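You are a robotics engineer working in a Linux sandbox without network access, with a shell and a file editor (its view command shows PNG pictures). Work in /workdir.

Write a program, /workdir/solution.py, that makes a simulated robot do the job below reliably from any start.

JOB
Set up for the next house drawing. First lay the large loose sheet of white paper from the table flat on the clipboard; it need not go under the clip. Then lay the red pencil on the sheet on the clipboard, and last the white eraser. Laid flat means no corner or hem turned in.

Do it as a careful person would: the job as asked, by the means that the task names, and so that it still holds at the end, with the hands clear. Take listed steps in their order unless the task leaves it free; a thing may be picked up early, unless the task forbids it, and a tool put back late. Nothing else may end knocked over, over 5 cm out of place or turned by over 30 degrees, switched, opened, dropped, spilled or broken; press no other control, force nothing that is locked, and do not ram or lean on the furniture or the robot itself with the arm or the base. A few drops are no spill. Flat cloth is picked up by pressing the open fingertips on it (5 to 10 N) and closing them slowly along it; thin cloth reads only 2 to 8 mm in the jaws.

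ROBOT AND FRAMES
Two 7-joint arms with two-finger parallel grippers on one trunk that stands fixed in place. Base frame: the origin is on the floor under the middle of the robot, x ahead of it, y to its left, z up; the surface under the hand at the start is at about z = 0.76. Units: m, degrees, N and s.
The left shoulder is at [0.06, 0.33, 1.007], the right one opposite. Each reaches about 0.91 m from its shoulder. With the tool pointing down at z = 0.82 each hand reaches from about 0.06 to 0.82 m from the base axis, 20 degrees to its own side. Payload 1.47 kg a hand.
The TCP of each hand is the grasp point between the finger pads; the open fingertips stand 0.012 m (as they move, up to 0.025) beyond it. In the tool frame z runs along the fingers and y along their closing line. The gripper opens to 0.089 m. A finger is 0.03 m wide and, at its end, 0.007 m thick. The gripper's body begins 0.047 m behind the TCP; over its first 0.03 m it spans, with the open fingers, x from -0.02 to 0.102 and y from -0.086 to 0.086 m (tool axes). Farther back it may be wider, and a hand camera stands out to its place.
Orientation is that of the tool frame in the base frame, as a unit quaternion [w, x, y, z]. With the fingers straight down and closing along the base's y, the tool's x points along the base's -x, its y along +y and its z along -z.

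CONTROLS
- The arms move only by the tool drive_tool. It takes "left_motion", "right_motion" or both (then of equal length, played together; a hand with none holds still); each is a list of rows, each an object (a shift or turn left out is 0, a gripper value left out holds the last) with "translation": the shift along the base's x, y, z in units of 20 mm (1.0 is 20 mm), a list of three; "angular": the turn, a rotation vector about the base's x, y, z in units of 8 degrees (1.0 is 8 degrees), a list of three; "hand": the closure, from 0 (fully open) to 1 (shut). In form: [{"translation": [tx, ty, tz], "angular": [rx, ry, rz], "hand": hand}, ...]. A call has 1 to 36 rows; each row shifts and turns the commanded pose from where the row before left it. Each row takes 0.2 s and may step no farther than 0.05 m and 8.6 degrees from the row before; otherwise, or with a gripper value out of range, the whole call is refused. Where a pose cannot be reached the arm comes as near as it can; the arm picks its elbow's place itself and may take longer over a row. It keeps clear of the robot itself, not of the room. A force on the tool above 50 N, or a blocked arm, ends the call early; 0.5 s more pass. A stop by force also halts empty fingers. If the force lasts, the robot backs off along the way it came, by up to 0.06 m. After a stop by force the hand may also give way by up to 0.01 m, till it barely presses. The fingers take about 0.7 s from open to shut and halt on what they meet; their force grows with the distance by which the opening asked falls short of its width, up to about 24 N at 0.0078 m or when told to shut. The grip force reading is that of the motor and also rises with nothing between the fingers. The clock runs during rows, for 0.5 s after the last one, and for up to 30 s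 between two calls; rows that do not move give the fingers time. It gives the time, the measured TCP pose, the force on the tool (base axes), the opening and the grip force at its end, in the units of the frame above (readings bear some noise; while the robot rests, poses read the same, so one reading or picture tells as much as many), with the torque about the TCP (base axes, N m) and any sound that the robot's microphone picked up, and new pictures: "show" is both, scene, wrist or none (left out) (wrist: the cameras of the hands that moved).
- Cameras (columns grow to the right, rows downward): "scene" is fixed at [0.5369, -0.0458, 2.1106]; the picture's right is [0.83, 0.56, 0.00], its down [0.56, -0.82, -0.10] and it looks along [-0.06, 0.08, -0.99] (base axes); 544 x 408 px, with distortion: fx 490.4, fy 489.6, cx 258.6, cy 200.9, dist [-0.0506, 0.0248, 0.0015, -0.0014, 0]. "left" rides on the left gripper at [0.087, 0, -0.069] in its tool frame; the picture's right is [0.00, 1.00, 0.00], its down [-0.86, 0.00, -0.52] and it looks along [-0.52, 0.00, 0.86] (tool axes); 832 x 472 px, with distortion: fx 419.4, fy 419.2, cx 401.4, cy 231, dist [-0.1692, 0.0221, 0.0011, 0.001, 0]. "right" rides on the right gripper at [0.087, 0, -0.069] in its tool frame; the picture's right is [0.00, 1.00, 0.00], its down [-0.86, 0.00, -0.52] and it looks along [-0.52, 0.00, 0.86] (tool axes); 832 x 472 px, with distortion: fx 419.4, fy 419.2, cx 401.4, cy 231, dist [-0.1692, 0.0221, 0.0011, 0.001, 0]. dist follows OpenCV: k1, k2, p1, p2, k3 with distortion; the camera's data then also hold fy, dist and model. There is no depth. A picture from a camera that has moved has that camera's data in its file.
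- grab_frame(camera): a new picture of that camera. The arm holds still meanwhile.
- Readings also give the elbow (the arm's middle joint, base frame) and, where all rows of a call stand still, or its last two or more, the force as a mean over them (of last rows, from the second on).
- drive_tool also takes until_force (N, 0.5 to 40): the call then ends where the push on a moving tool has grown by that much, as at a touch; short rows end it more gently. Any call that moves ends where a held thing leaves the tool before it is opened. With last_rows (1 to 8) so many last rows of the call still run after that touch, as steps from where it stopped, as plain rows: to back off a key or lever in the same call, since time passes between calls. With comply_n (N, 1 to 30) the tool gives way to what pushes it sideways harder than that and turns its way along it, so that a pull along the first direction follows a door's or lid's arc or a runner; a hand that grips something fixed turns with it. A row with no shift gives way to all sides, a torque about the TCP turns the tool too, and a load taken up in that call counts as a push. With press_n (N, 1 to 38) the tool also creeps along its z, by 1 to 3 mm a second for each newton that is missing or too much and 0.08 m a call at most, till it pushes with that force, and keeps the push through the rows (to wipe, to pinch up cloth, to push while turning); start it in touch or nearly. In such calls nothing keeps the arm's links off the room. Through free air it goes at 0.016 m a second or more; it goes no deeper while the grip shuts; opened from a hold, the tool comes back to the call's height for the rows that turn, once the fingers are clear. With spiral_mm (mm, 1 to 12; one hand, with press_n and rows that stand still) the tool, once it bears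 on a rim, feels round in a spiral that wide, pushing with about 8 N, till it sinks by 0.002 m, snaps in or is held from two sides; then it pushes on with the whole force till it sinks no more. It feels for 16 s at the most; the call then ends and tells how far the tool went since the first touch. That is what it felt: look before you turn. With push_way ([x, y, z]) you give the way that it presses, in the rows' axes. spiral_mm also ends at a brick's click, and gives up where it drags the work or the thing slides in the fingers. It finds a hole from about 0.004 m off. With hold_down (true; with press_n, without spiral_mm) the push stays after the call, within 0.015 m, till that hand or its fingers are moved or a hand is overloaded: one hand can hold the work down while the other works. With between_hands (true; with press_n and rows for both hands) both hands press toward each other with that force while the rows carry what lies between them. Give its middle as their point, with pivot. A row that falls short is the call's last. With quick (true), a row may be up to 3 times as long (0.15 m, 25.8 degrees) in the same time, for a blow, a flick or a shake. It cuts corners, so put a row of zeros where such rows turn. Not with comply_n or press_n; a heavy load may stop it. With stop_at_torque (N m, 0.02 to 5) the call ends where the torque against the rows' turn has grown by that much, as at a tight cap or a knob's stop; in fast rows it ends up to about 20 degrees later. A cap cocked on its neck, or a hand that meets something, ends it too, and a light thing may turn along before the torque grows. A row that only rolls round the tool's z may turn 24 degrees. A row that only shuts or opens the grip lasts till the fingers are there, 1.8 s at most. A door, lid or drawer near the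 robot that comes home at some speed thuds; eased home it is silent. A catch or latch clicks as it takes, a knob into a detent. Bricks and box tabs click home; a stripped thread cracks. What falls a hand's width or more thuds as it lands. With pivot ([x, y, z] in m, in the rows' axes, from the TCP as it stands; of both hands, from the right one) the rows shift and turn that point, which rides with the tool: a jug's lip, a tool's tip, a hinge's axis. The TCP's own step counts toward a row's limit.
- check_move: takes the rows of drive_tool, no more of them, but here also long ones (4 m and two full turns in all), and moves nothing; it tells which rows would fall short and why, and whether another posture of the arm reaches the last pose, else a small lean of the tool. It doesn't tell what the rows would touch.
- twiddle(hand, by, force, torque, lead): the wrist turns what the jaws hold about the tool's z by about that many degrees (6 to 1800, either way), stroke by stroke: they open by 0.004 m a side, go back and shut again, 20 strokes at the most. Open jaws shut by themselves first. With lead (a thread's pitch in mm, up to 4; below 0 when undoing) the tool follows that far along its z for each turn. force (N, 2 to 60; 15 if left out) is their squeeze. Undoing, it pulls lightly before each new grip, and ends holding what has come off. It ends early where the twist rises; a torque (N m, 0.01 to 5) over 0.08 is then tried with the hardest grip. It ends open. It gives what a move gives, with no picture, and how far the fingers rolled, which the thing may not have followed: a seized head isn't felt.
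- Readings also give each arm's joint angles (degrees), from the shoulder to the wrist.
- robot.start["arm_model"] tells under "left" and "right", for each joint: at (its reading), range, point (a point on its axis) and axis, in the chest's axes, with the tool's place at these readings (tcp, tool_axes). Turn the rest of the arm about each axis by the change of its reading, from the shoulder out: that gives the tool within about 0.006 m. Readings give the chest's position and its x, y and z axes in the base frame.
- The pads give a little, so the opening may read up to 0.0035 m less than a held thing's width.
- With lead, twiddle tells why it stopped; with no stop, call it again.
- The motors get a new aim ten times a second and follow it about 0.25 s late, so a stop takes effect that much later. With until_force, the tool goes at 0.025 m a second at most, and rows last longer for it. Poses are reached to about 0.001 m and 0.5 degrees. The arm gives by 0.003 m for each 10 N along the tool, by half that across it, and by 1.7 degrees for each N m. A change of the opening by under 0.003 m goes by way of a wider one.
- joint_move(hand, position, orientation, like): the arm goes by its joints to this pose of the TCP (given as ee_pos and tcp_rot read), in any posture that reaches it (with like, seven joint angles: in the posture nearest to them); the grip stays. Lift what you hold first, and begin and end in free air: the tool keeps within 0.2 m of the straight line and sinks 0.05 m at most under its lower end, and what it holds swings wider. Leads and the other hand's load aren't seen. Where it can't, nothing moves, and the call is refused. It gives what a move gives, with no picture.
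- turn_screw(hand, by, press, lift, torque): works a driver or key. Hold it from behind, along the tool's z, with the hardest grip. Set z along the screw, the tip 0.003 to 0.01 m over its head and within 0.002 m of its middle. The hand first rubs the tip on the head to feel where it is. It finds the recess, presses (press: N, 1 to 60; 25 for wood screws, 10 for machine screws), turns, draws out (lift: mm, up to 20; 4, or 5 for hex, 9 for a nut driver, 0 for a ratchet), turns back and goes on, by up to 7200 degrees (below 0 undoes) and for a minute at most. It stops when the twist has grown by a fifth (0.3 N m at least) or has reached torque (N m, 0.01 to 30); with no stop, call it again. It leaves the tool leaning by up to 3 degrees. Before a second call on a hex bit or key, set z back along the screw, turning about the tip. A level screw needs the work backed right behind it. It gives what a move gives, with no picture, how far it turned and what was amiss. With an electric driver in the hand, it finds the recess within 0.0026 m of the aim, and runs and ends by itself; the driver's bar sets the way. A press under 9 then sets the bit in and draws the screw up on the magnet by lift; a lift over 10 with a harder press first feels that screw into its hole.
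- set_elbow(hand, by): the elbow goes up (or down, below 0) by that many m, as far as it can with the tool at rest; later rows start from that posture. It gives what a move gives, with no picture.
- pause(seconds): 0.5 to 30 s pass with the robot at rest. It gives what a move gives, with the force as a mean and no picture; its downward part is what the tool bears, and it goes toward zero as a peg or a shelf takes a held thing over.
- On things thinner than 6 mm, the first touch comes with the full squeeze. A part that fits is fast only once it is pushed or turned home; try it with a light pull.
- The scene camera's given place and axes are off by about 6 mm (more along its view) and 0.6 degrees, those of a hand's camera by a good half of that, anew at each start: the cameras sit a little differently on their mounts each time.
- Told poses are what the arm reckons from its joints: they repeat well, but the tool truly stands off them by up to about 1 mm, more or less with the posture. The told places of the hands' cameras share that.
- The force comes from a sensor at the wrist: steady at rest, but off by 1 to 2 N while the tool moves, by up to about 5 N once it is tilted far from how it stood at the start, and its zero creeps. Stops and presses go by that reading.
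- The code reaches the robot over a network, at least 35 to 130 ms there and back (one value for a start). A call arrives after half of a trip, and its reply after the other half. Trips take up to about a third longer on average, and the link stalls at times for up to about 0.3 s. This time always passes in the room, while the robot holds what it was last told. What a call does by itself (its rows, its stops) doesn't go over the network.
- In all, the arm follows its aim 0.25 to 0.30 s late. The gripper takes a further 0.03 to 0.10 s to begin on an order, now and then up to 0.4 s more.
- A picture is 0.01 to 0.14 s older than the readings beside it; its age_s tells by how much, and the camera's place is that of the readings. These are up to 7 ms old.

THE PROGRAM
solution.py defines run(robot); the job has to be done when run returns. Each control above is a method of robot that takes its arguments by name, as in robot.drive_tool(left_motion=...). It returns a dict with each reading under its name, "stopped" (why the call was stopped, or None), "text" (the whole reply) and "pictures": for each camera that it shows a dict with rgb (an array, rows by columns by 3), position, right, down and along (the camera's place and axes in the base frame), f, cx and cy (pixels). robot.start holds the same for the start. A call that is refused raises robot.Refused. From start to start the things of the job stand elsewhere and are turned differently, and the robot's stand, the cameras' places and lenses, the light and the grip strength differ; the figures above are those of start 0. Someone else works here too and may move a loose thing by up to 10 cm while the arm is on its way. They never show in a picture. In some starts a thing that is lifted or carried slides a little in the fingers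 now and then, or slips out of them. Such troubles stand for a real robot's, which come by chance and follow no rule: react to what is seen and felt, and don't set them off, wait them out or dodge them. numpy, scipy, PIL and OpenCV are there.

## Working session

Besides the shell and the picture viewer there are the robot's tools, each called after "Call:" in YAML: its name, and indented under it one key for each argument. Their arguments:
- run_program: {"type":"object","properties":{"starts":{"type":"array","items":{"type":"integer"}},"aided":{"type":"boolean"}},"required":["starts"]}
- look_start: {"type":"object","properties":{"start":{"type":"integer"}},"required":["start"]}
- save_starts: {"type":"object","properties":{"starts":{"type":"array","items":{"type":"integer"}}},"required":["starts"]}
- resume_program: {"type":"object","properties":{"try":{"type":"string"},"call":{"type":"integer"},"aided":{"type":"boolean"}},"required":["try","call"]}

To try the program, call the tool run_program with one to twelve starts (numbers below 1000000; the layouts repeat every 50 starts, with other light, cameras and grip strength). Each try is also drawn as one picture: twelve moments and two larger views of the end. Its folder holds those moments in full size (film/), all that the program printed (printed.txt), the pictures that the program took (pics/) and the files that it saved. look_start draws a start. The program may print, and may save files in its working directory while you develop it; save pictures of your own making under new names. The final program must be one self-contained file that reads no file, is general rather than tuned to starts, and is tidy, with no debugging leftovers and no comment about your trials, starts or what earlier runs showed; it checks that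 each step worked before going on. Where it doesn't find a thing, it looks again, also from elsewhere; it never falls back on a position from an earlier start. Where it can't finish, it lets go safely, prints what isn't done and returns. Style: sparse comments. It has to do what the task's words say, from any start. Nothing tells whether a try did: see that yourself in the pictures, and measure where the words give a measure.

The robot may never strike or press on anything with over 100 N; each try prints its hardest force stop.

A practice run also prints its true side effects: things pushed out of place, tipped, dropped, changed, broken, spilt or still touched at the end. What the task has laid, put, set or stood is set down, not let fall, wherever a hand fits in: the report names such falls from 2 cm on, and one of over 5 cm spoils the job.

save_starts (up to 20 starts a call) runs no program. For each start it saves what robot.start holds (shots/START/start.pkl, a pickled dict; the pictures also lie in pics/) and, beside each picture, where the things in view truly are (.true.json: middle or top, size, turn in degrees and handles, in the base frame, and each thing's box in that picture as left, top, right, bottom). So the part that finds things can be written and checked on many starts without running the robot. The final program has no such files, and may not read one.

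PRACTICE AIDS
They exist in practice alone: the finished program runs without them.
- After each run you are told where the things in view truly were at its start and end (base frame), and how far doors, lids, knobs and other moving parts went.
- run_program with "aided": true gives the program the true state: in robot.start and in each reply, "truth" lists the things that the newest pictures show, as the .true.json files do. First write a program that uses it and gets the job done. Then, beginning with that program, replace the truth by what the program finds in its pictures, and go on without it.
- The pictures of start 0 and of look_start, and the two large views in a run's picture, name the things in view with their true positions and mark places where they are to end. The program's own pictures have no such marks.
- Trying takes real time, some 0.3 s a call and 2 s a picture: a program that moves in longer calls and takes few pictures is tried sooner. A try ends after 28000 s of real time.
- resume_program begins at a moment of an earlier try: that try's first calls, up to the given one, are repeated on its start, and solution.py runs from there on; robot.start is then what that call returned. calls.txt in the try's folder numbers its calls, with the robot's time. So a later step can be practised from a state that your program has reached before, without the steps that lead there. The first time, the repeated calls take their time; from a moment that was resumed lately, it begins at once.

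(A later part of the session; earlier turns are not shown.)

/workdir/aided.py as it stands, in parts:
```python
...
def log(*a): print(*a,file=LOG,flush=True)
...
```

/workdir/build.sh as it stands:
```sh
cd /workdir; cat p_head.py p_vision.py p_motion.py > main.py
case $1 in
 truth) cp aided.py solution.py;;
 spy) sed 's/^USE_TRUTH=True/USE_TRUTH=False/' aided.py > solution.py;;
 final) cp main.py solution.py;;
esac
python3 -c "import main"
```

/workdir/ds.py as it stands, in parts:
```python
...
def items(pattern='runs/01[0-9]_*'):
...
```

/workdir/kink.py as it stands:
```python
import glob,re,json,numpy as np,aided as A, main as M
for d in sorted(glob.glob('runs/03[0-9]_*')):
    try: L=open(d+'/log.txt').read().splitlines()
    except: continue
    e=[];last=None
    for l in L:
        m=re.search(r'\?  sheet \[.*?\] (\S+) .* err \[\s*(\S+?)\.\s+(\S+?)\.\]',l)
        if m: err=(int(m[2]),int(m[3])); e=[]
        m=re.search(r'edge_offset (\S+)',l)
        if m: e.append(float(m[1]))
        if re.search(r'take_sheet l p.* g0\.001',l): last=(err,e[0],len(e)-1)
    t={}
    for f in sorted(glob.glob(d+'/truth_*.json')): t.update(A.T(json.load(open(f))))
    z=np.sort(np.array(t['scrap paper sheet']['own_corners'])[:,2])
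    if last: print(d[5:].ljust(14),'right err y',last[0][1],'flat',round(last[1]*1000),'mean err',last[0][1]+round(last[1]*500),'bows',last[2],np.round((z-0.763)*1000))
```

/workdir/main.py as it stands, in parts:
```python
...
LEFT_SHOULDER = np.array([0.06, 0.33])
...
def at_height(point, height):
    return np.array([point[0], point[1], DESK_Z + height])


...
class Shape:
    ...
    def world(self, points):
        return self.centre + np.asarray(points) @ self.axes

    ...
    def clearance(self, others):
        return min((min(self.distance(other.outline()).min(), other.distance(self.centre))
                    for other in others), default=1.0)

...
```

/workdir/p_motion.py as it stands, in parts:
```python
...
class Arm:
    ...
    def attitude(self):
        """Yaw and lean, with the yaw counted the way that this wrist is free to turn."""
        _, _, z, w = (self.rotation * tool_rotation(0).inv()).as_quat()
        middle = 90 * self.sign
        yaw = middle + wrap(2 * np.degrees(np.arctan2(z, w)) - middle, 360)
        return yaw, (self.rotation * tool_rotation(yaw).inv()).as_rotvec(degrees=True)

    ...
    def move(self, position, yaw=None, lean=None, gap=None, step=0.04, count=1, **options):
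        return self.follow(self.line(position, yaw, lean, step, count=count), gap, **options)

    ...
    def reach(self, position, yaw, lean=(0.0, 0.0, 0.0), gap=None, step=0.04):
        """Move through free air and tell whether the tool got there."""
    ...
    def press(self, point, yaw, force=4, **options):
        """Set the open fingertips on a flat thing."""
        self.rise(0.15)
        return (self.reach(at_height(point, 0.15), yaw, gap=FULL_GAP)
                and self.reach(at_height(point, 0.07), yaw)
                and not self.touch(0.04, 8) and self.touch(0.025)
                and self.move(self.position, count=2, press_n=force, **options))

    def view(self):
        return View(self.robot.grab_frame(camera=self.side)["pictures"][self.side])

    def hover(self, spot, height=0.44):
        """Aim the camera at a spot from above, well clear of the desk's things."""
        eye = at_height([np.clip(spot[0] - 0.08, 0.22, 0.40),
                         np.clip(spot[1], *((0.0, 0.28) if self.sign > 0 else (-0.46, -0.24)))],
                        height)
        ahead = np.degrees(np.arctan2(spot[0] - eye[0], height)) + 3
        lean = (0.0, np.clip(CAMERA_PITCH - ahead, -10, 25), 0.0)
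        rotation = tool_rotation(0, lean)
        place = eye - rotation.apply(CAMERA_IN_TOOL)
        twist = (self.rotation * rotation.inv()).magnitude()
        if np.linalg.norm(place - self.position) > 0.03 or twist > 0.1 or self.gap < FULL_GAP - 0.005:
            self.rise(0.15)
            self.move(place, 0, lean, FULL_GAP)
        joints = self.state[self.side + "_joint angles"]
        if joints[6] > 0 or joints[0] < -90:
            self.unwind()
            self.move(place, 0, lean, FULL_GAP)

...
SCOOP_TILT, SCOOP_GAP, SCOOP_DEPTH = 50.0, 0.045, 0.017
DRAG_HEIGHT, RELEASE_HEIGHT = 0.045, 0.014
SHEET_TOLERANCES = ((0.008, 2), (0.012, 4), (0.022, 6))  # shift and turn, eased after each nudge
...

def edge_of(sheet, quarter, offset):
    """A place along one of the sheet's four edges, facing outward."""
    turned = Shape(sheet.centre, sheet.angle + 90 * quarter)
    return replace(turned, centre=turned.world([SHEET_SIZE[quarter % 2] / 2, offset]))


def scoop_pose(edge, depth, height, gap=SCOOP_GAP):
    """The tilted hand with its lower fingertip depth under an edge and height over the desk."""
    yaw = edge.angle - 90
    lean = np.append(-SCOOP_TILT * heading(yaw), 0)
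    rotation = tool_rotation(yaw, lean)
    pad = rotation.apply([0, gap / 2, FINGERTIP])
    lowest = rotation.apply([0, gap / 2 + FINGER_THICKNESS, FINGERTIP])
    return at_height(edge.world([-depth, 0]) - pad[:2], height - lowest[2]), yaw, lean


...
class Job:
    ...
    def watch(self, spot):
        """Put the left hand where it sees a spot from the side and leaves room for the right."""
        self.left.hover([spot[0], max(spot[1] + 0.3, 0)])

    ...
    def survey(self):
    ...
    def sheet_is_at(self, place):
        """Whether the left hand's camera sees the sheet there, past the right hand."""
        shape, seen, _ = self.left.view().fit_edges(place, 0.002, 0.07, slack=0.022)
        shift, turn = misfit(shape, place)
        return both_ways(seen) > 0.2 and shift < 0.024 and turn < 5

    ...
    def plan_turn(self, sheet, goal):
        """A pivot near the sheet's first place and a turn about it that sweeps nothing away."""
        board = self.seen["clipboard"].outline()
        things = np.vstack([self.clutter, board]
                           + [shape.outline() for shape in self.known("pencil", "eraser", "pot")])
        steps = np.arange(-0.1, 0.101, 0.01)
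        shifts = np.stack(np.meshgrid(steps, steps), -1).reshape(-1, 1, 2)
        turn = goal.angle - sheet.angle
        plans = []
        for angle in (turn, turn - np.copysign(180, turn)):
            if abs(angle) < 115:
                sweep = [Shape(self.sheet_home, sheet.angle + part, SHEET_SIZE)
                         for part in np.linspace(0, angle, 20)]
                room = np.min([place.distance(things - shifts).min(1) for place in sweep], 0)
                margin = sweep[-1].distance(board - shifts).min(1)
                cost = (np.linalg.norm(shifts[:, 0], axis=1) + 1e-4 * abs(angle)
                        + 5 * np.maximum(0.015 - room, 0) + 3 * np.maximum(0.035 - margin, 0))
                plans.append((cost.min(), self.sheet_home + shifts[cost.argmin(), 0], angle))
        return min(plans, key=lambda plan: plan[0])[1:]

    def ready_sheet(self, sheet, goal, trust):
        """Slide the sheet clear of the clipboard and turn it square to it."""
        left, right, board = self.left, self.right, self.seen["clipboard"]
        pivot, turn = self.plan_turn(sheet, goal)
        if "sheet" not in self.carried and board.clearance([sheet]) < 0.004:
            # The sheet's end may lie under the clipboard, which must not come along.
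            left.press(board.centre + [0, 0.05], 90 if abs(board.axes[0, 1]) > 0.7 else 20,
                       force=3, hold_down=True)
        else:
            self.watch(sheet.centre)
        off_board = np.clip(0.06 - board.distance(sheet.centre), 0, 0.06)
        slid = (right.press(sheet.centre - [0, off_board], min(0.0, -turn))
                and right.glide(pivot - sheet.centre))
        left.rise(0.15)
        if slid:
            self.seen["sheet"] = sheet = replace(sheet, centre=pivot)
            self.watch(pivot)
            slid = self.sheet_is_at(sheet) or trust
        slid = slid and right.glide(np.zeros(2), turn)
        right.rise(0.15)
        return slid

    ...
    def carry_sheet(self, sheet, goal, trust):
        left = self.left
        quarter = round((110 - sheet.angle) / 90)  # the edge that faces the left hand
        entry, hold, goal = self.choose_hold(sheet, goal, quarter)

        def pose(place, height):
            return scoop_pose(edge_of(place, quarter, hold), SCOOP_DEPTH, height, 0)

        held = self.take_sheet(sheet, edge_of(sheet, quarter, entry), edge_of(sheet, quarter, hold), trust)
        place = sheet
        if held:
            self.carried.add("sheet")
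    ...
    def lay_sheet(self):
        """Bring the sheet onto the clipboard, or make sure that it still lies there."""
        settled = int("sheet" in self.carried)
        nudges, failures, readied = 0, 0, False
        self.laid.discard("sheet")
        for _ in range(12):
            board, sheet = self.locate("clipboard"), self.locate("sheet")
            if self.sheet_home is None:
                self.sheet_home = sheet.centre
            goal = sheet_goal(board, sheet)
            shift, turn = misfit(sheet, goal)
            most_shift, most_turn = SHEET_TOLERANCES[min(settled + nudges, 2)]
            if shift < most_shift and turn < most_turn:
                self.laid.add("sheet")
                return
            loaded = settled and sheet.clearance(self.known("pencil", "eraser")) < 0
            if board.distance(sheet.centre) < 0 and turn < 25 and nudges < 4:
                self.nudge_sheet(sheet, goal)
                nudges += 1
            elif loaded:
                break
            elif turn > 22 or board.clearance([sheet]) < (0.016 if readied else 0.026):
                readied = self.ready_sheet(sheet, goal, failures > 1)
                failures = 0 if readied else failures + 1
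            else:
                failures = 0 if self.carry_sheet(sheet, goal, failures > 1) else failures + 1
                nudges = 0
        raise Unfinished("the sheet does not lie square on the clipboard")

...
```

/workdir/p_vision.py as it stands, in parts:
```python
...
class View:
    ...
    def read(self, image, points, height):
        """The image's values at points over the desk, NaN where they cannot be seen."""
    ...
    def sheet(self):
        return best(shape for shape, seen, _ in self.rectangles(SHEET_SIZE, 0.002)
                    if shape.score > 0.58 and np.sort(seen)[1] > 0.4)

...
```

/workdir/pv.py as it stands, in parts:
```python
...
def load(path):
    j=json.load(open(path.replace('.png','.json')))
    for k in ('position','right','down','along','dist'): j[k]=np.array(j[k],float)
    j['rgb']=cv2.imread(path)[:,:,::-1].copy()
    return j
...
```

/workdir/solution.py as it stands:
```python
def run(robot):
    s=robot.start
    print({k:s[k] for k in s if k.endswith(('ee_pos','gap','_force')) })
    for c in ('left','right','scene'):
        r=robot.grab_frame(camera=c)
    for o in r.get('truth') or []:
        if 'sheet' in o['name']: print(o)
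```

```bash
cd /workdir && python3 - <<'P'
import cv2,numpy as np,glob
rows=[]
for d in ['042_start43','043_start43']:
    ims=[]
    for c in ('left','right'):
        f=sorted(glob.glob(f'runs/{d}/pics/*_{c}.png'))[-1]
        im=cv2.imread(f); cv2.putText(im,d+c,(5,20),0,0.7,(0,255,255),2); ims.append(im)
    rows.append(np.hstack(ims))
cv2.imwrite('v/a.png',np.vstack(rows))
P
cat p_vision.py
```

```text
# ---------------------------------------------------------------- seeing

def best(shapes):
    return max(filter(None, shapes), key=lambda shape: shape.score, default=None)


def both_ways(seen):
    """How well a rectangle's seen sides fix it in its worse direction."""
    return min(seen[::2].max(), seen[1::2].max())


def patch(first, last, half_width):
    """Points 1 mm apart over a stretch of a shape's long axis."""
    return np.stack(np.meshgrid(np.arange(first, last, 0.001),
                                np.arange(-half_width, half_width + 1e-4, 0.001)), -1)


def box(image, rows, columns):
    return cv2.blur(image, (max(round(columns), 1) | 1, max(round(rows), 1) | 1),
                    borderType=cv2.BORDER_CONSTANT)


def edge_support(top, size, span, contrast):
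    """For a pale rectangle at each cell: the share of its edge that falls off outward."""
    total = 0
    for axis in (0, 1):
        rise = np.roll(top, -span, axis) - np.roll(top, span, axis)
        rise = np.nan_to_num(np.clip(rise / contrast, -1, 1))
        lines = box(rise, 1, size[1]) if axis == 0 else box(rise, size[0], 1)
        half = round(size[axis] / 2)
        total += size[1 - axis] * (np.roll(lines, half, axis) - np.roll(lines, -half, axis))
    return total / (2 * sum(size))


def spread(top, size):
    """The standard deviation of what can be seen in a rectangle at each cell."""
    seen = np.maximum(box(np.isfinite(top).astype(np.float32), *size), 1e-3)
    mean, square = (box(np.nan_to_num(top) ** power, *size) / seen for power in (1, 2))
    return np.sqrt(np.abs(square - mean ** 2))


class View:
    """A picture from a hand with open fingers, and the things that it shows on the desk."""

    def __init__(self, picture):
        self.camera = picture
        self.eye = np.array(picture["position"], float)
        along = np.array(picture["along"], float)
        self.range = (self.eye[2] - DESK_Z) / -along[2]
        self.middle = (self.eye + self.range * along)[:2]
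        smooth = cv2.GaussianBlur(picture["rgb"].astype(np.float32), (0, 0), 0.7)
        self.red, self.green, self.blue = np.log(smooth + 20).transpose(2, 0, 1)

    def read(self, image, points, height):
        """The image's values at points over the desk, NaN where they cannot be seen."""
        camera = self.camera
        rays = np.insert(points, 2, DESK_Z + height, axis=-1) - self.eye
        depth = np.maximum(rays @ camera["along"], 1e-6)
        x, y = rays @ camera["right"] / depth, rays @ camera["down"] / depth
        k1, k2, p1, p2, k3 = camera["dist"]
        r = x * x + y * y
        scale = 1 + r * (k1 + r * (k2 + r * k3))
        column = (x * scale + 2 * p1 * x * y + p2 * (r + 2 * x * x)) * camera["f"] + camera["cx"]
        row = (y * scale + p1 * (r + 2 * y * y) + 2 * p2 * x * y) * camera["fy"] + camera["cy"]
        fingers = (y > 0.13) & (np.abs(x) > 0.32) & (np.abs(x) < 0.46 + 0.8 * y)
        values = map_coordinates(image, [row, column], order=1, cval=np.nan)
        return np.where(fingers | (r > 2.4), np.nan, values).astype(np.float32)

    def grid(self, step):
        ticks = step * np.arange(-round(1.15 * self.range / step), round(1.15 * self.range / step) + 1)
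        return self.middle + np.stack(np.meshgrid(ticks, ticks, indexing="ij"), -1)

    def scan(self, image, height, step, turn, rate, size, wanted=None):
        """The best place at each angle, best first; rate scores a map with the length downward."""
        points = self.grid(step)
        top = self.read(image, points, height)
        top[WORK_AREA.distance(points) > 0] = np.nan
        if wanted:
            top[~wanted(points)] = np.nan
        half = len(top) // 2
        found = []
        for angle in np.arange(0, 180, turn):
            matrix = cv2.getRotationMatrix2D((half, half), -float(angle), 1)
            score = rate(cv2.warpAffine(top, matrix, top.shape, borderValue=np.nan))
            cell = np.array(np.unravel_index(score.argmax(), score.shape))
            centre = Shape(self.middle, angle).world(step * (cell - half))
            found.append(Shape(centre, float(angle), size, score=float(score.max())))
        return sorted(found, key=lambda shape: -shape.score)

    def fit_edges(self, shape, height, contrast, cover=None, slack=0.008):
        """Settle a pale rectangle on its edges.

        Gives it with the shares of each side that were seen as an edge, and that were hidden."""
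        size = np.array(shape.size)
        normals = np.array([[1, 0], [0, 1], [-1, 0], [0, -1]], float)[:, None]
        rim = (normals / 2 + np.linspace(-0.44, 0.44, 28)[:, None] * normals[..., ::-1]) * size
        normals = np.broadcast_to(normals, rim.shape)
        lever = rim[..., 0] * normals[..., 1] - rim[..., 1] * normals[..., 0]
        terms = np.dstack([normals, lever, rim * normals])
        zoom = np.ones(2)
        for reach in np.minimum((slack, 0.005, 0.004), size[1] / 4):
            offsets = np.arange(-reach, reach + 0.001, 0.0004)
            points = shape.world(zoom * rim[:, :, None] + offsets[:, None] * normals[:, :, None])
            profile = self.read(self.blue, points, height)
            if cover:
                inside = cover.distance(points) < 0.0015
                profile = np.where(inside, profile[..., [len(offsets) // 2 - 4]], profile)
                profile[inside[..., len(offsets) // 2 - 4]] = np.nan
            hidden = maximum_filter(np.isnan(profile).any(-1), (1, 3))
            profile = uniform_filter(np.nan_to_num(profile), (1, 3, 3))
            fallen = profile < np.maximum.accumulate(profile, -1) - contrast
            first = offsets[fallen.argmax(-1)]
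            slope = np.where(offsets < first[..., None] + 0.002, np.gradient(profile, axis=-1), 0)
            edge = offsets[slope.argmin(-1)]
            level = profile.max(-1)
            weight = seen = fallen[..., -1] & ~hidden & (level > np.median(level) - 0.6)
            for _ in range(6):
                design = np.vstack([(terms * weight[..., None]).reshape(-1, 5),
                                    np.diag([0.1, 0.1, 0.01, *(0.3 * size)])])
                target = np.append(edge * weight, [0, 0, 0, *(0.3 * size * (1 - zoom))])
                change = np.linalg.lstsq(design, target, rcond=None)[0]
                miss = np.abs(edge - terms @ change)
                weight = seen / np.hypot(1, miss / 0.0007)
            shape = replace(shape, centre=shape.world(change[:2]),
                            angle=shape.angle + np.degrees(change[2]))
            zoom += change[3:]
        seen = (seen & (miss < 0.002)).mean(1) * np.all(size * abs(zoom - 1) < 0.009 + 0.01 * size)
        hidden = hidden.mean(1)
        return replace(shape, score=seen.sum() / (4 - 0.6 * hidden.sum())), seen, hidden

    def edge_offset(self, edge):
        """How far outward of a place on the sheet's edge the paper seems to end."""
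        points = patch(-0.025, 0.022, 0.012)
        profile = np.exp(self.read(self.blue, edge.world(points), 0.001))
        if np.isnan(profile).any():
            return np.nan
        return np.median(points[0, np.gradient(profile, axis=1).argmin(1), 0])

    def rectangles(self, size, height, cover=None):
        cells = np.array(size) / 0.0025

        def rate(top):
            return edge_support(top, cells, 1, 0.15) - 0.7 * spread(top, cells - 3)

        bare = cover and (lambda points: cover.distance(points) > 0.001)
        return [self.fit_edges(shape, height, 0.07, cover)
                for shape in self.scan(self.blue, height, 0.0025, 1.5, rate, size, bare)[:4]]

    @cached_property
    def sheet(self):
        return best(shape for shape, seen, _ in self.rectangles(SHEET_SIZE, 0.002)
                    if shape.score > 0.58 and np.sort(seen)[1] > 0.4)

    @cached_property
    def clipboard(self):
        """Its angle points from the clip to the free end."""
        board = best(shape for shape, seen, hidden
                     in self.rectangles(BOARD_SIZE, BOARD_THICKNESS, self.sheet)
                     if both_ways(seen) > 0.5 and np.sort(seen + hidden)[1] > 0.7 and shape.score > 0.55)
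        if not board:
            return None
        detail = []
        for end in (-1, 1):
            points = board.world(end * patch(0.104, 0.158, 0.05))
            top = self.read(self.blue, points, 0.006)
            if self.sheet:
                top[self.sheet.distance(points) < 0.004] = np.nan
            detail.append(np.mean(np.hypot(*np.gradient(top)) > 0.05))
        if max(detail) < 0.03 + 2 * min(detail):
            return replace(board, score=board.score / 2)
        return replace(board, angle=board.angle + 180 * np.argmax(detail))

    def clipboard_near(self, before):
        """Once the sheet covers it, its clip and much of its rim may not show."""
        board = self.clipboard
        if board and board.score > 0.55:
            return board
        if board and misfit(board, before)[1] < 20:
            return replace(board, angle=before.angle + wrap(board.angle - before.angle, 180))
        board, seen, _ = self.fit_edges(before, BOARD_THICKNESS, 0.07, self.sheet)
        return board if both_ways(seen) > 0.5 else None

    @cached_property
    def pencil(self):
        """A narrow strip that is redder than the desk on both sides; deep shade does not count."""
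        crimson = (self.red - self.green - np.abs(self.blue - self.green - 0.1)
                   - np.maximum(4.2 - self.red, 0))

        def rate(top):
            strip, ground = (box(np.nan_to_num(top, nan=unseen), 5, 1) for unseen in (0, 1))
            beside = np.max([np.roll(ground, shift, 1) for shift in (-7, -4, 4, 7)], 0)
            ridge = np.clip((strip - np.maximum(beside, 0.08)) / 0.27, 0, 1)
            beyond = box(ridge, 15, 3)
            return box(ridge, 47, 1) - np.maximum(np.roll(beyond, 38, 0), np.roll(beyond, -38, 0))

        shape = self.scan(crimson, 0.005, 0.002, 4, rate, PENCIL_SIZE)[0]
        if shape.score < 0.61:
            return None
        points = patch(-0.075, 0.075, 0.008)
        values = np.nan_to_num(self.read(crimson, shape.world(points), 0.005))
        peak = values.max(0)
        weights = np.maximum(values - np.maximum(peak / 2, 0.1), 0)
        weights = (weights / (weights.sum(0) + 1e-9) * np.clip(peak - 0.15, 0, 0.1)).ravel() + 1e-9
        points = points.reshape(-1, 2)
        (long, both), (_, wide) = np.cov(points.T, aweights=weights)
        return replace(shape, centre=shape.world(np.average(points, 0, weights)),
                       angle=shape.angle + np.degrees(np.arctan2(2 * both, long - wide)) / 2)

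    @cached_property
    def eraser(self):
        colours = np.array([self.red, self.green, self.blue])
        tint = np.ptp(colours, axis=0)
        white = colours.min(0) - tint
        bright = np.percentile(white, 95)
        cells = np.array(ERASER_SIZE) / 0.0016

        def rate(top):
            return edge_support(top, cells, 3, 0.3) - spread(top, cells - 4)

        def off_lamp(points):
            around = self.read(self.green - self.red, points, 0.03)
            return box((around > 0.2).astype(np.float32), 45, 45) < 0.15

        found = []
        for shape in self.scan(np.maximum(white, bright - 0.9), 0.011, 0.0016, 7.5, rate,
                               ERASER_SIZE, off_lamp)[:4]:
            shape = self.fit_edges(shape, 0.011, 0.1)[0]
            face = shape.world(patch(-0.016, 0.016, 0.005))
            level, hue = (np.median(self.read(image, face, 0.011)) for image in (white, tint))
            around = self.read(white, replace(shape, size=(0.066, 0.044)).outline(), 0)
            if (shape.score > 0.84 and hue < 0.16 and level > bright - 0.4
                    and np.mean(around < level - 0.3) > 0.75):
                found.append(shape)
        return best(found)

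    def eraser_on(self, sheet, clip, expected=()):
        """On or beside the sheet, white on white, it shows by a faint outline."""
        cells = np.array(ERASER_SIZE) / 0.001 - 1
        paper = self.read(self.blue, sheet.world(patch(-0.14, 0.14, 0.1)), 0.004)
        if np.isfinite(paper).mean() < 0.2:
            return None
        dimmest = np.nanpercentile(paper, 30) - 0.3

        def rate(top):
            down, across = np.nan_to_num(np.abs(np.gradient(top)))
            sides = []
            for axis, rise, side in ((0, down - across, (1, cells[1] - 2)),
                                     (1, across - down, (cells[0] - 2, 1))):
                lines = box(maximum_filter1d(np.clip(rise / 0.02 - 0.2, 0, 1), 3, axis), *side)
                sides += [np.roll(lines, way * round(cells[axis] / 2), axis) for way in (1, -1)]
            dark = box(np.nan_to_num(np.clip((dimmest - top) / 0.1, 0, 1), nan=1), *(cells - 4))
            return (sum(sides) + np.min(sides, 0)) / 5 - dark - spread(top, cells - 4)

        def near(points):
            bare = self.pencil.distance(points) > 0.005 if self.pencil else True
            return bare & (sheet.distance(points) < 0.055) & (clip.distance(points) > 0)

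        shape = self.scan(self.blue, 0.0145, 0.001, 6, rate, ERASER_SIZE, near)[0]
        least = 0.47 if any(misfit(shape, place)[0] < 0.02 for place in expected) else 0.63
        return shape if shape.score > least else None

    @cached_property
    def clutter(self):
        """Points of the green and blue things about the sheet."""
        if not self.sheet:
            return np.empty((0, 2))
        points = self.grid(0.002)
        cool = self.read(np.maximum(self.green - self.red, self.blue - self.red - 0.22), points, 0.004)
        beside = self.sheet.distance(points)
        mask = (cool > np.nanmedian(cool[beside < 0]) + 0.04) & (beside > 0.004) & (beside < 0.25)
        mask = cv2.morphologyEx(mask.astype(np.uint8), cv2.MORPH_OPEN, np.ones((2, 2)))
        return np.unique(np.round(points[mask > 0] / 0.005), axis=0) * 0.005

    def disc(self, mask, radius, heights):
        """A round thing that fills the mask's blob at all these heights."""
        mask = cv2.morphologyEx(mask.astype(np.uint8), cv2.MORPH_OPEN, np.ones((3, 3)))
        blobs, _ = cv2.findContours(mask, cv2.RETR_EXTERNAL, cv2.CHAIN_APPROX_SIMPLE)
        points = self.grid(0.004)
        found = []
        for blob in sorted(blobs, key=cv2.contourArea)[-4:]:
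            hull = cv2.fillConvexPoly(np.zeros(mask.shape, np.float32), cv2.convexHull(blob), 1)
            inside = points[np.all([self.read(hull, points, height) > 0.5 for height in heights], 0)]
            if len(inside):
                shape = Shape(inside.mean(0), radius=radius)
                common = np.sum(shape.distance(inside) < 0)
                shape.score = common / (len(inside) + np.pi * (radius / 0.004) ** 2 - common)
                found.append(shape)
        return best(shape for shape in found
                    if shape.score > 0.55 and WORK_AREA.distance(shape.centre) < 0)

    @cached_property
    def pot(self):
        yellow = (self.green - self.blue > 0.45) & (self.red - self.green < 0.6)
        return self.disc(yellow, POT_RADIUS, (0, POT_HEIGHT))

    @cached_property
    def lamp(self):
        turquoise = (self.green - self.red > 0.2) & (self.blue - self.green < 0.3)
        return self.disc(turquoise, LAMP_RADIUS, (0.015,))
```

View /workdir/v/a.png

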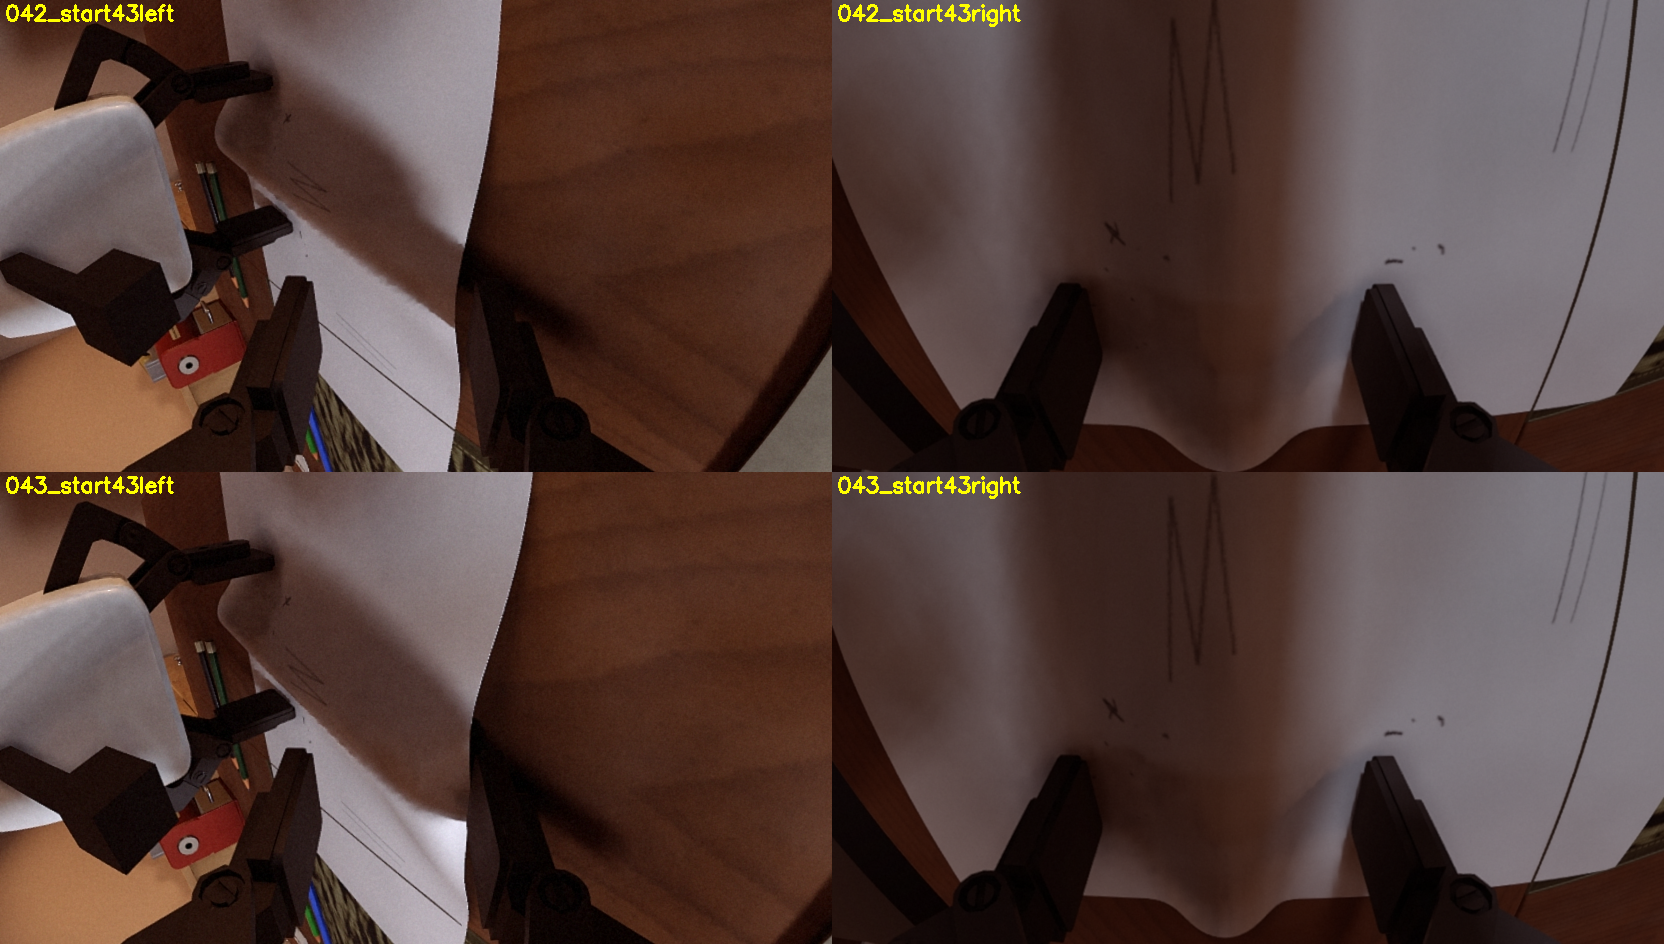

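```bash
cd /workdir && python3 - <<'P'
import glob,json,numpy as np
for s in range(30):
    t={}
    for f in glob.glob(f'shots/{s}/pics/*.true.json'):
        j=json.load(open(f))
        j=j if isinstance(j,list) else j.get('things',j)
        for o in j:
            if 'centre' in o: t[o['name']]=o
    g=lambda n:(np.round(t[n]['centre'][:2],2).tolist() if n in t else None)
    print(s,g('scrap paper sheet'),g('clipboard'),t.get('clipboard',{}).get('yaw'),g('pencil pot'),g('hard pencil'))
P
python3 kink.py
```

```text
0 [0.43, -0.24] [0.47, 0.08] -90.0 [0.6, 0.31] None
1 [0.48, -0.29] [0.57, -0.0] 166.0 [0.68, 0.26] None
2 [0.48, -0.34] [0.55, -0.02] -85.0 [0.71, 0.23] None
3 [0.53, -0.39] [0.52, -0.06] -90.0 [0.65, 0.16] None
4 [0.48, -0.34] [0.53, -0.04] 90.0 [0.62, 0.21] None
5 [0.43, -0.29] [0.44, -0.01] 177.0 [0.57, 0.26] None
6 [0.58, -0.34] [0.59, -0.0] 168.0 [0.69, 0.21] None
7 [0.43, -0.34] [0.46, -0.01] 0.0 [0.53, 0.21] [0.42, -0.6]
8 [0.48, -0.29] [0.53, 0.04] -90.0 [0.66, 0.26] None
9 [0.43, -0.24] [0.46, 0.05] 16.0 [0.59, 0.31] None
10 [0.43, -0.24] [0.46, 0.09] -174.0 [0.6, 0.31] None
11 [0.48, -0.24] [0.48, 0.03] 4.0 [0.63, 0.31] None
12 [0.43, -0.24] [0.54, 0.08] 180.0 [0.66, 0.34] None
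13 [0.43, -0.24] [0.51, 0.1] 178.0 [0.63, 0.31] None
14 [0.43, -0.29] [0.4, 0.04] 179.0 [0.6, 0.26] None
15 [0.43, -0.34] [0.39, -0.06] -175.0 [0.66, 0.25] None
16 [0.43, -0.34] [0.48, -0.0] 176.0 [0.58, 0.21] None
17 [0.43, -0.24] [0.56, 0.08] -178.0 [0.66, 0.35] None
18 [0.43, -0.29] [0.51, -0.0] -2.0 [0.6, 0.26] None
19 [0.43, -0.29] [0.48, -0.01] 0.0 [0.6, 0.26] None
20 [0.43, -0.34] [0.55, -0.0] 4.0 [0.66, 0.23] None
21 [0.43, -0.24] [0.41, 0.02] -169.0 [0.6, 0.31] None
22 [0.43, -0.29] [0.44, 0.02] -4.0 [0.66, 0.31] None
23 [0.48, -0.29] [0.59, 0.05] 90.0 [0.71, 0.29] None
24 [0.43, -0.34] [0.44, -0.07] -167.0 [0.55, 0.21] None
25 [0.43, -0.29] [0.54, 0.01] 97.0 [0.66, 0.28] None
26 [0.43, -0.29] [0.53, 0.02] 82.0 [0.66, 0.29] None
27 [0.43, -0.29] [0.5, 0.08] -1.0 [0.58, 0.26] None
28 [0.43, -0.29] [0.41, 0.02] -179.0 [0.6, 0.26] None
29 [0.43, -0.34] [0.39, 0.02] 88.0 [0.57, 0.21] None
030_start11    right err y -6 flat 9 mean err -2 bows 1 [0. 0. 6. 6.]
030_start13    right err y -2 flat 1 mean err -2 bows 1 [0. 0. 6. 6.]
030_start15    right err y 4 flat -2 mean err 3 bows 1 [0. 0. 5. 7.]
030_start16    right err y -1 flat 2 mean err 0 bows 1 [0. 0. 6. 7.]
030_start17    right err y 3 flat -12 mean err -3 bows 1 [0. 0. 5. 6.]
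030_start18    right err y -2 flat 0 mean err -2 bows 1 [0. 0. 6. 6.]
030_start19    right err y 2 flat -4 mean err 0 bows 1 [0. 0. 6. 6.]
030_start20    right err y -3 flat 5 mean err -1 bows 1 [0. 0. 5. 6.]
030_start22    right err y -1 flat 7 mean err 3 bows 1 [0. 0. 5. 7.]
030_start8     right err y 1 flat -4 mean err -1 bows 1 [0. 0. 5. 7.]
031_start22    right err y -1 flat 7 mean err 3 bows 1 [0. 0. 4. 6.]
031_start26    right err y -4 flat 0 mean err -4 bows 2 [0. 0. 2. 3.]
031_start27    right err y -5 flat 3 mean err -3 bows 1 [0. 0. 5. 7.]
031_start29    right err y 1 flat -1 mean err 1 bows 1 [0. 0. 5. 7.]
031_start50    right err y -1 flat 2 mean err 0 bows 2 [0. 0. 5. 6.]
031_start53    right err y 0 flat 0 mean err 0 bows 1 [0. 0. 5. 6.]
031_start62    right err y 4 flat -2 mean err 3 bows 1 [0. 0. 5. 6.]
031_start64    right err y 0 flat 7 mean err 4 bows 1 [0. 0. 5. 6.]
032_start112   right err y -1 flat 4 mean err 1 bows 1 [0. 0. 5. 6.]
032_start55    right err y -3 flat 10 mean err 2 bows 1 [0. 0. 6. 6.]
032_start62    right err y 4 flat -2 mean err 3 bows 1 [0. 0. 5. 6.]
032_start71    right err y -1 flat 5 mean err 1 bows 1 [0. 0. 6. 6.]
032_start74    right err y 5 flat 4 mean err 7 bows 1 [0. 0. 3. 3.]
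032_start76    right err y 4 flat -4 mean err 2 bows 1 [0. 1. 6. 6.]
033_start101   right err y 0 flat 4 mean err 2 bows 1 [0. 0. 5. 7.]
033_start106   right err y 1 flat 2 mean err 2 bows 1 [0. 0. 5. 6.]
033_start109   right err y 0 flat 3 mean err 2 bows 2 [0. 0. 5. 7.]
033_start114   right err y 2 flat -4 mean err 0 bows 1 [0. 0. 5. 7.]
033_start116   right err y -4 flat 9 mean err 0 bows 1 [0. 0. 5. 5.]
033_start118   right err y -2 flat 9 mean err 2 bows 1 [0. 0. 6. 7.]
033_start122   right err y 3 flat -2 mean err 2 bows 1 [0. 0. 5. 6.]
033_start128   right err y 1 flat 3 mean err 3 bows 1 [0. 0. 5. 6.]
036_start35    right err y 0 flat 4 mean err 2 bows 3 [ 1.  3. 14. 16.]
036_start39    right err y -7 flat 14 mean err 0 bows 1 [0. 0. 5. 7.]
037_start126   right err y -3 flat 3 mean err -1 bows 1 [0. 0. 5. 6.]
037_start35    right err y 0 flat 4 mean err 2 bows 1 [1. 2. 4. 8.]
037_start56    right err y -1 flat 0 mean err -1 bows 1 [0. 0. 4. 5.]
037_start82    right err y 4 flat -1 mean err 4 bows 1 [0. 0. 4. 7.]
037_start85    right err y -2 flat 14 mean err 5 bows 1 [ 5.  6.  9. 11.]
037_start89    right err y 0 flat 1 mean err 0 bows 1 [0. 0. 5. 7.]
039_start43    right err y -3 flat 1 mean err -3 bows 1 [0. 0. 6. 6.]
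```

```bash
cd /workdir && cat > t_arch.py <<'P'
import sys,json,glob,cv2,numpy as np, main as M
import matplotlib; matplotlib.use('Agg')
P
python3 -c "import matplotlib" 2>&1; cat > t_arch.py <<'P'
import sys,json,glob,cv2,numpy as np, main as M
def load(f):
    c=json.load(open(f[:-4]+'.json')); c={k:(np.array(v) if isinstance(v,list) else v) for k,v in c.items()}
    c['rgb']=cv2.imread(f)[...,::-1]; return c
a,b=np.array([0.296,-0.159]),np.array([0.586,-0.216])
u=(b-a)/np.linalg.norm(b-a)
out=[]
for d in ['042_start43','043_start43','040_start43']:
    c=load(sorted(glob.glob(f'runs/{d}/pics/*_left.png'))[-1])
    s=np.arange(0.04,0.2,0.0002); h=np.arange(0.035,-0.008,-0.0002)
    S,H=np.meshgrid(s,h)
    P=np.dstack([a[0]+S*u[0],a[1]+S*u[1],0.76+H])
    r=P-c['position']; z=r@c['along']; x=r@c['right']/z; y=r@c['down']/z
    k1,k2,p1,p2,k3=c['dist']; q=x*x+y*y; sc=1+q*(k1+q*k2)
    col=(x*sc+2*p1*x*y+p2*(q+2*x*x))*c['f']+c['cx']; row=(y*sc+p1*(q+2*y*y)+2*p2*x*y)*c['fy']+c['cy']
    im=cv2.remap(np.ascontiguousarray(c['rgb'][...,::-1]),col.astype('f4'),row.astype('f4'),1)
    im=(255*(im/255.)**0.6).astype('u1')
    for hh in (0,0.005,0.01,0.015,0.02):
        j=int((0.035-hh)/0.0002); im[j,::6]=(0,255,0)
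    sf=(np.array([0.4064,-0.1945])-a)@u
    for ss in (sf-0.015,sf+0.015): im[::4,int((ss-0.04)/0.0002)]=(0,0,255)
    out.append(im)
cv2.imwrite('v/a.png',cv2.resize(np.vstack(out),None,fx=1.6,fy=1.6))
P
python3 t_arch.py
```

```text
Traceback (most recent call last):
  File "<string>", line 1, in <module>
    import matplotlib
ModuleNotFoundError: No module named 'matplotlib'
```

View /workdir/v/a.png

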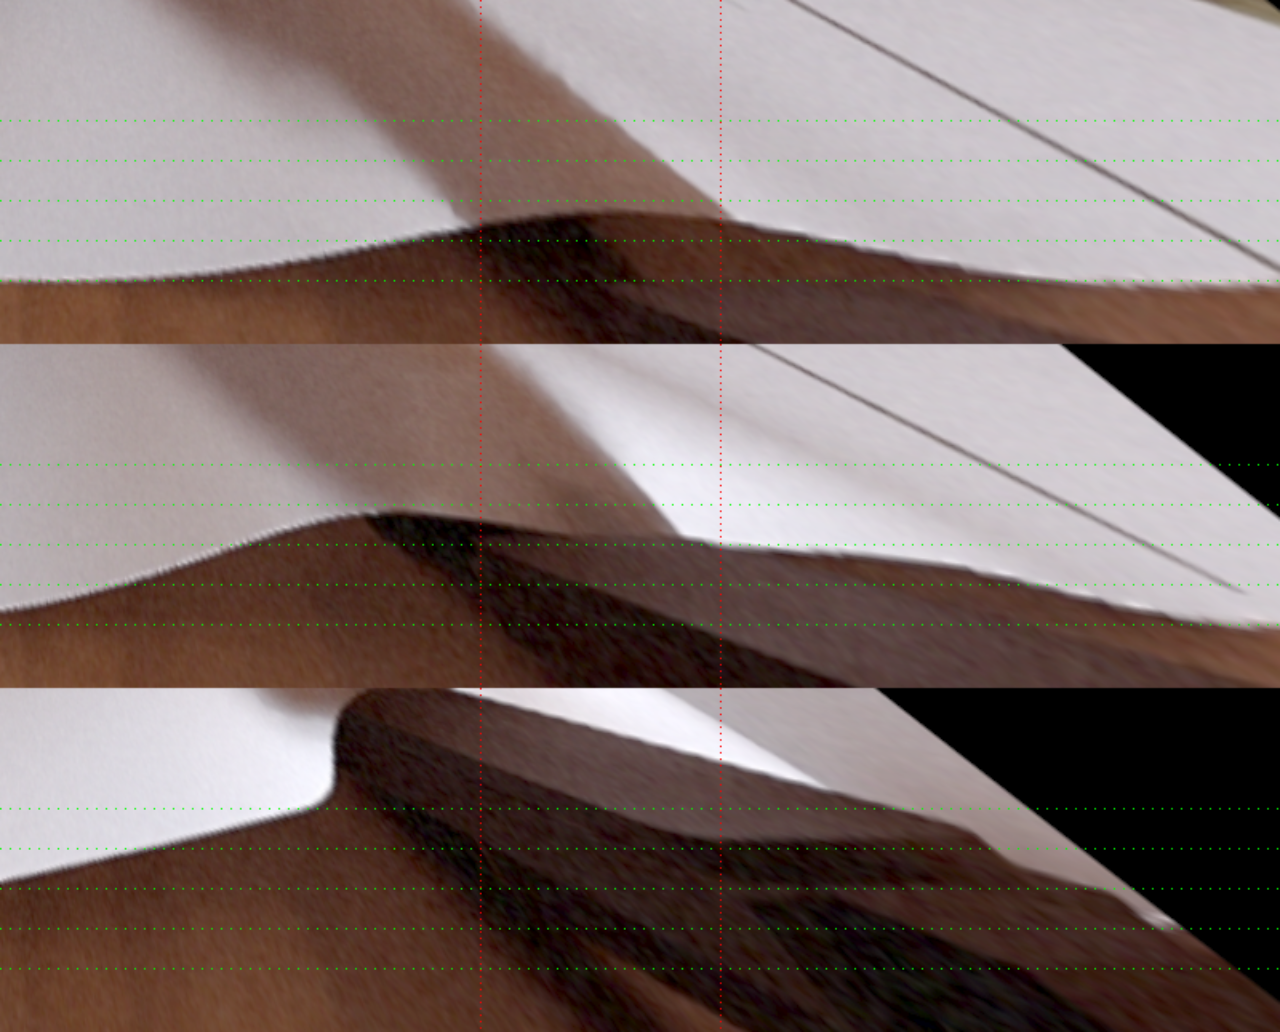

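```bash
cd /workdir && python3 - <<'P'
import pickle
s=pickle.load(open('shots/0/start.pkl','rb'))
m=s['arm_model']['right']
print(m if not isinstance(m,dict) else {k:(v if k!='joints' else [(j['at'],j['range']) for j in v]) for k,v in m.items()})
P
grep -h "take_sheet/press r\|bow_sheet r" runs/03*/log.txt | awk '{print $5,$6,$(NF-5),$(NF-4),$(NF-3),$(NF-2),$(NF-1),$NF}' | sort -u | awk 'NR%6==0' | head -30; ls e*.py h_*.py; cat h_reach.py | head -40
```

```text
{'at': [53.98, -9.54, -24.11, 112.48, -4.03, 76.33, -148.82], 'range': [[-175.0, 175.0], [-116.0, 118.0], [-175.0, 175.0], [-3.0, 181.0], [-175.0, 175.0], [-95.0, 178.0], [-175.0, 175.0]], 'point': [[0.06, -0.33, 0.0], [0.06, -0.33, 0.0], [0.0315, -0.3693, 0.289], [0.0766, -0.3437, 0.2969], [0.3799, -0.1669, 0.2907], [0.3799, -0.1669, 0.2907], [0.4449, -0.1277, 0.1936]], 'axis': [[0.0, 0.0, 1.0], [-0.8088, 0.588, 0.0], [-0.0974, -0.134, 0.9862], [-0.5013, 0.8626, 0.0677], [0.8317, 0.502, -0.2374], [-0.5169, 0.8561, -0.0006], [-0.0006, -0.001, -1.0]], 'slides': [False, False, False, False, False, False, False], 'tcp': [0.4449, -0.1279, 0.0438], 'tool_axes': [[-1.0, 0.0011, 0.0006], [0.0011, 1.0, -0.001], [-0.0006, -0.001, -1.0]]}
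p[0.3787, -0.3696, j7 -87.3 J[32, -5, -40, 159]
p[0.38, -0.3294, j7 -74.2 J[59, -6, -62, 159]
p[0.3812, -0.329, j7 -72.5 J[58, -8, -61, 158]
p[0.3985, -0.3659, j7 -89.1 J[29, 0, -35, 155]
p[0.4062, -0.3263, j7 -82.9 J[80, 0, -80, 154]
p[0.411, -0.3893, j7 -105.7 J[61, 7, -68, 152]
p[0.4127, -0.3895, j7 -104.0 J[62, 6, -69, 151]
p[0.4151, -0.328, j7 -86.4 J[14, 2, -13, 152]
p[0.4195, -0.4373, j7 -69.1 J[80, -35, -101, 144]
p[0.423, -0.3392, j7 -98.2 J[62, 7, -61, 150]
p[0.4277, -0.341, j7 -100.7 J[61, 9, -60, 149]
p[0.4292, -0.34, pose is now the measured one
p[0.4311, -0.2798, j7 -94.7 J[68, 9, -58, 148]
p[0.4333, -0.3317, j7 -98.1 J[62, 11, -60, 148]
p[0.4351, -0.3384, j7 -88.7 J[-1, 4, 0, 148]
p[0.4469, -0.4366, j7 -68.2 J[87, -36, -105, 139]
p[0.4837, -0.3188, j7 -112.0 J[57, 22, -54, 136]
p[0.5104, -0.3554, j7 -54.3 J[121, -27, -125, 130]
p[0.6247, -0.4414, j7 -69.0 J[119, -58, -115, 98]
p[0.6349, -0.4516, j7 -68.1 J[117, -66, -109, 94]
p[0.6352, -0.4516, j7 -68.5 J[118, -65, -111, 94]
p[0.6358, -0.4518, j7 -69.0 J[118, -64, -112, 94]
e2.py
e3.py
e4.py
e5.py
ee.py
ev.py
h_edge.py
h_lean.py
h_reach.py
h_slip.py
h_txt.py
import sys; sys.path.insert(0,'/workdir')
import numpy as np, main as M
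def run(robot):
    job=M.Job(robot); f=open('log.txt','w')
    for side in ('left','right'):
        arm=getattr(job,side)
        if side=='left':
            job.park_right(); job.left.hover([0.2,0.3])
        else:
            job.left.move(M.at_height([0.55,0.5],0.4),0,(0,0,0)); job.right.move(M.at_height([0.35,-0.05],0.3),0,(0,0,0))
        for phi in (-45,0,35):
            for r in (0.09,0.12,0.15,0.18):
                p=M.LEFT_SHOULDER+r*M.heading(phi); row=[]
                for yaw in ((-50,0,50,100,150,200) if side=='left' else (-150,-100,-50,0,50)):
                    ok='-'
                    for t in ((0,7,14,20,28) if side=='left' else (0,)):
                        g=M.Grasp(p,yaw,t*np.append(M.heading(phi+90),0))
                        if arm.can_reach([g.pose(0.115),g.pose(0)]): ok=t; break
                    row.append(ok)
                print(side,phi,r,p.round(2),row,file=f,flush=True)
```

```bash
cd /workdir && cp p_motion.py v/p_motion_2.py && cp p_vision.py v/p_vision_2.py && python3 - <<'P'
s=open('p_motion.py').read()
def rep(a,b):
    global s
    assert s.count(a)==1,a
    s=s.replace(a,b)
rep('''        middle = 90 * self.sign
''','''        middle = 90 if self.sign > 0 else -140
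''')
rep('''        if joints[6] > 0 or joints[0] < -90:''','''        if joints[0] < -90 or joints[3] < 10 or joints[6] > 0:''')
rep('''DRAG_HEIGHT, RELEASE''','''SCOOP_REACH = 0.75  # from the left shoulder; farther out the elbow would lock straight
DRAG_HEIGHT, RELEASE''')
rep('''def edge_of(sheet, quarter, offset):''','''def left_quarter(sheet):
    """Which of the sheet's edges faces the left hand."""
    return round((110 - sheet.angle) / 90)


def edge_of(sheet, quarter, offset):''')
rep('''def scoop_pose(''','''def stretch(sheet, shifts=0.0):
    """How far the left hand has to reach for the sheet, were it shifted so."""
    return np.linalg.norm(edge_of(sheet, left_quarter(sheet), 0).centre + shifts - LEFT_SHOULDER, axis=-1)


def scoop_pose(''')
rep('''        quarter = round((110 - sheet.angle) / 90)  # the edge that faces the left hand
''','''        quarter = left_quarter(sheet)
''')
rep('''                        + 5 * np.maximum(0.015 - room, 0) + 3 * np.maximum(0.035 - margin, 0))''',
'''                        + 5 * np.maximum(0.015 - room, 0) + 3 * np.maximum(0.035 - margin, 0)
                        + 3 * np.maximum(stretch(sweep[-1], shifts[:, 0]) - SCOOP_REACH, 0))''')
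rep('''"""Slide the sheet clear of the clipboard and turn it square to it."""''','''"""Slide the sheet clear of the clipboard and into reach, and turn it square to the board."""''')
rep('''            elif turn > 22 or board.clearance([sheet]) < (0.016 if readied else 0.026):''',
'''            elif (turn > 22 or board.clearance([sheet]) < (0.016 if readied else 0.026)
                  or stretch(sheet) > SCOOP_REACH + (0.05 if readied else 0.02)):''')
open('p_motion.py','w').write(s)
P
sh build.sh spy && cat > e6.py <<'P'

FROM=0.10
class Done(Exception): pass
def take_sheet(self, sheet, edge, hold, trust):
    left,right=self.left,self.right; sp=M.scoop_pose
    self.watch(edge.world([-0.1,0]))
    if not (right.press(edge.world([-FROM,0]), edge.angle-360) and (self.sheet_is_at(sheet) or trust)): return False
    log('EDGE',edge.centre.tolist(),edge.angle,hold.centre.tolist())
    left.move(*sp(edge,-0.03,0.12),gap=M.SCOOP_GAP); left.reach(*sp(edge,-0.02,0.008),step=0.02)
    start=right.gap; left.view()
    for slack in (0.006,0.0095):
        right.move(right.position,gap=start-slack,count=3,press_n=4,hold_down=True); left.view()
    under=left.reach(*sp(edge,-0.004,0.002),step=0.006) and left.reach(*sp(edge,0.011,0.002),step=0.004)
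    left.view()
    right.move(right.position,gap=M.FULL_GAP,count=4,press_n=4,hold_down=True)
    if under:
        left.move(*sp(edge,M.SCOOP_DEPTH,0.003),step=0.004); left.view()
        left.move(*sp(hold,M.SCOOP_DEPTH,0.003),step=0.008)
        left.move(*sp(hold,M.SCOOP_DEPTH,0.01,0),gap=0,count=8)
    right.move(M.at_height(edge.world([-FROM-0.03,0]),0.2))
    return under and left.gap>M.EMPTY_GAP
def only_sheet(self):
    self.survey(); self.lay_sheet(); self.left.hover(self.seen['sheet'].centre,0.36); self.left.view()
M.Job.take_sheet=take_sheet; M.Job.run=only_sheet
P
cat e6.py >> solution.py
```

```text
(no output)
```

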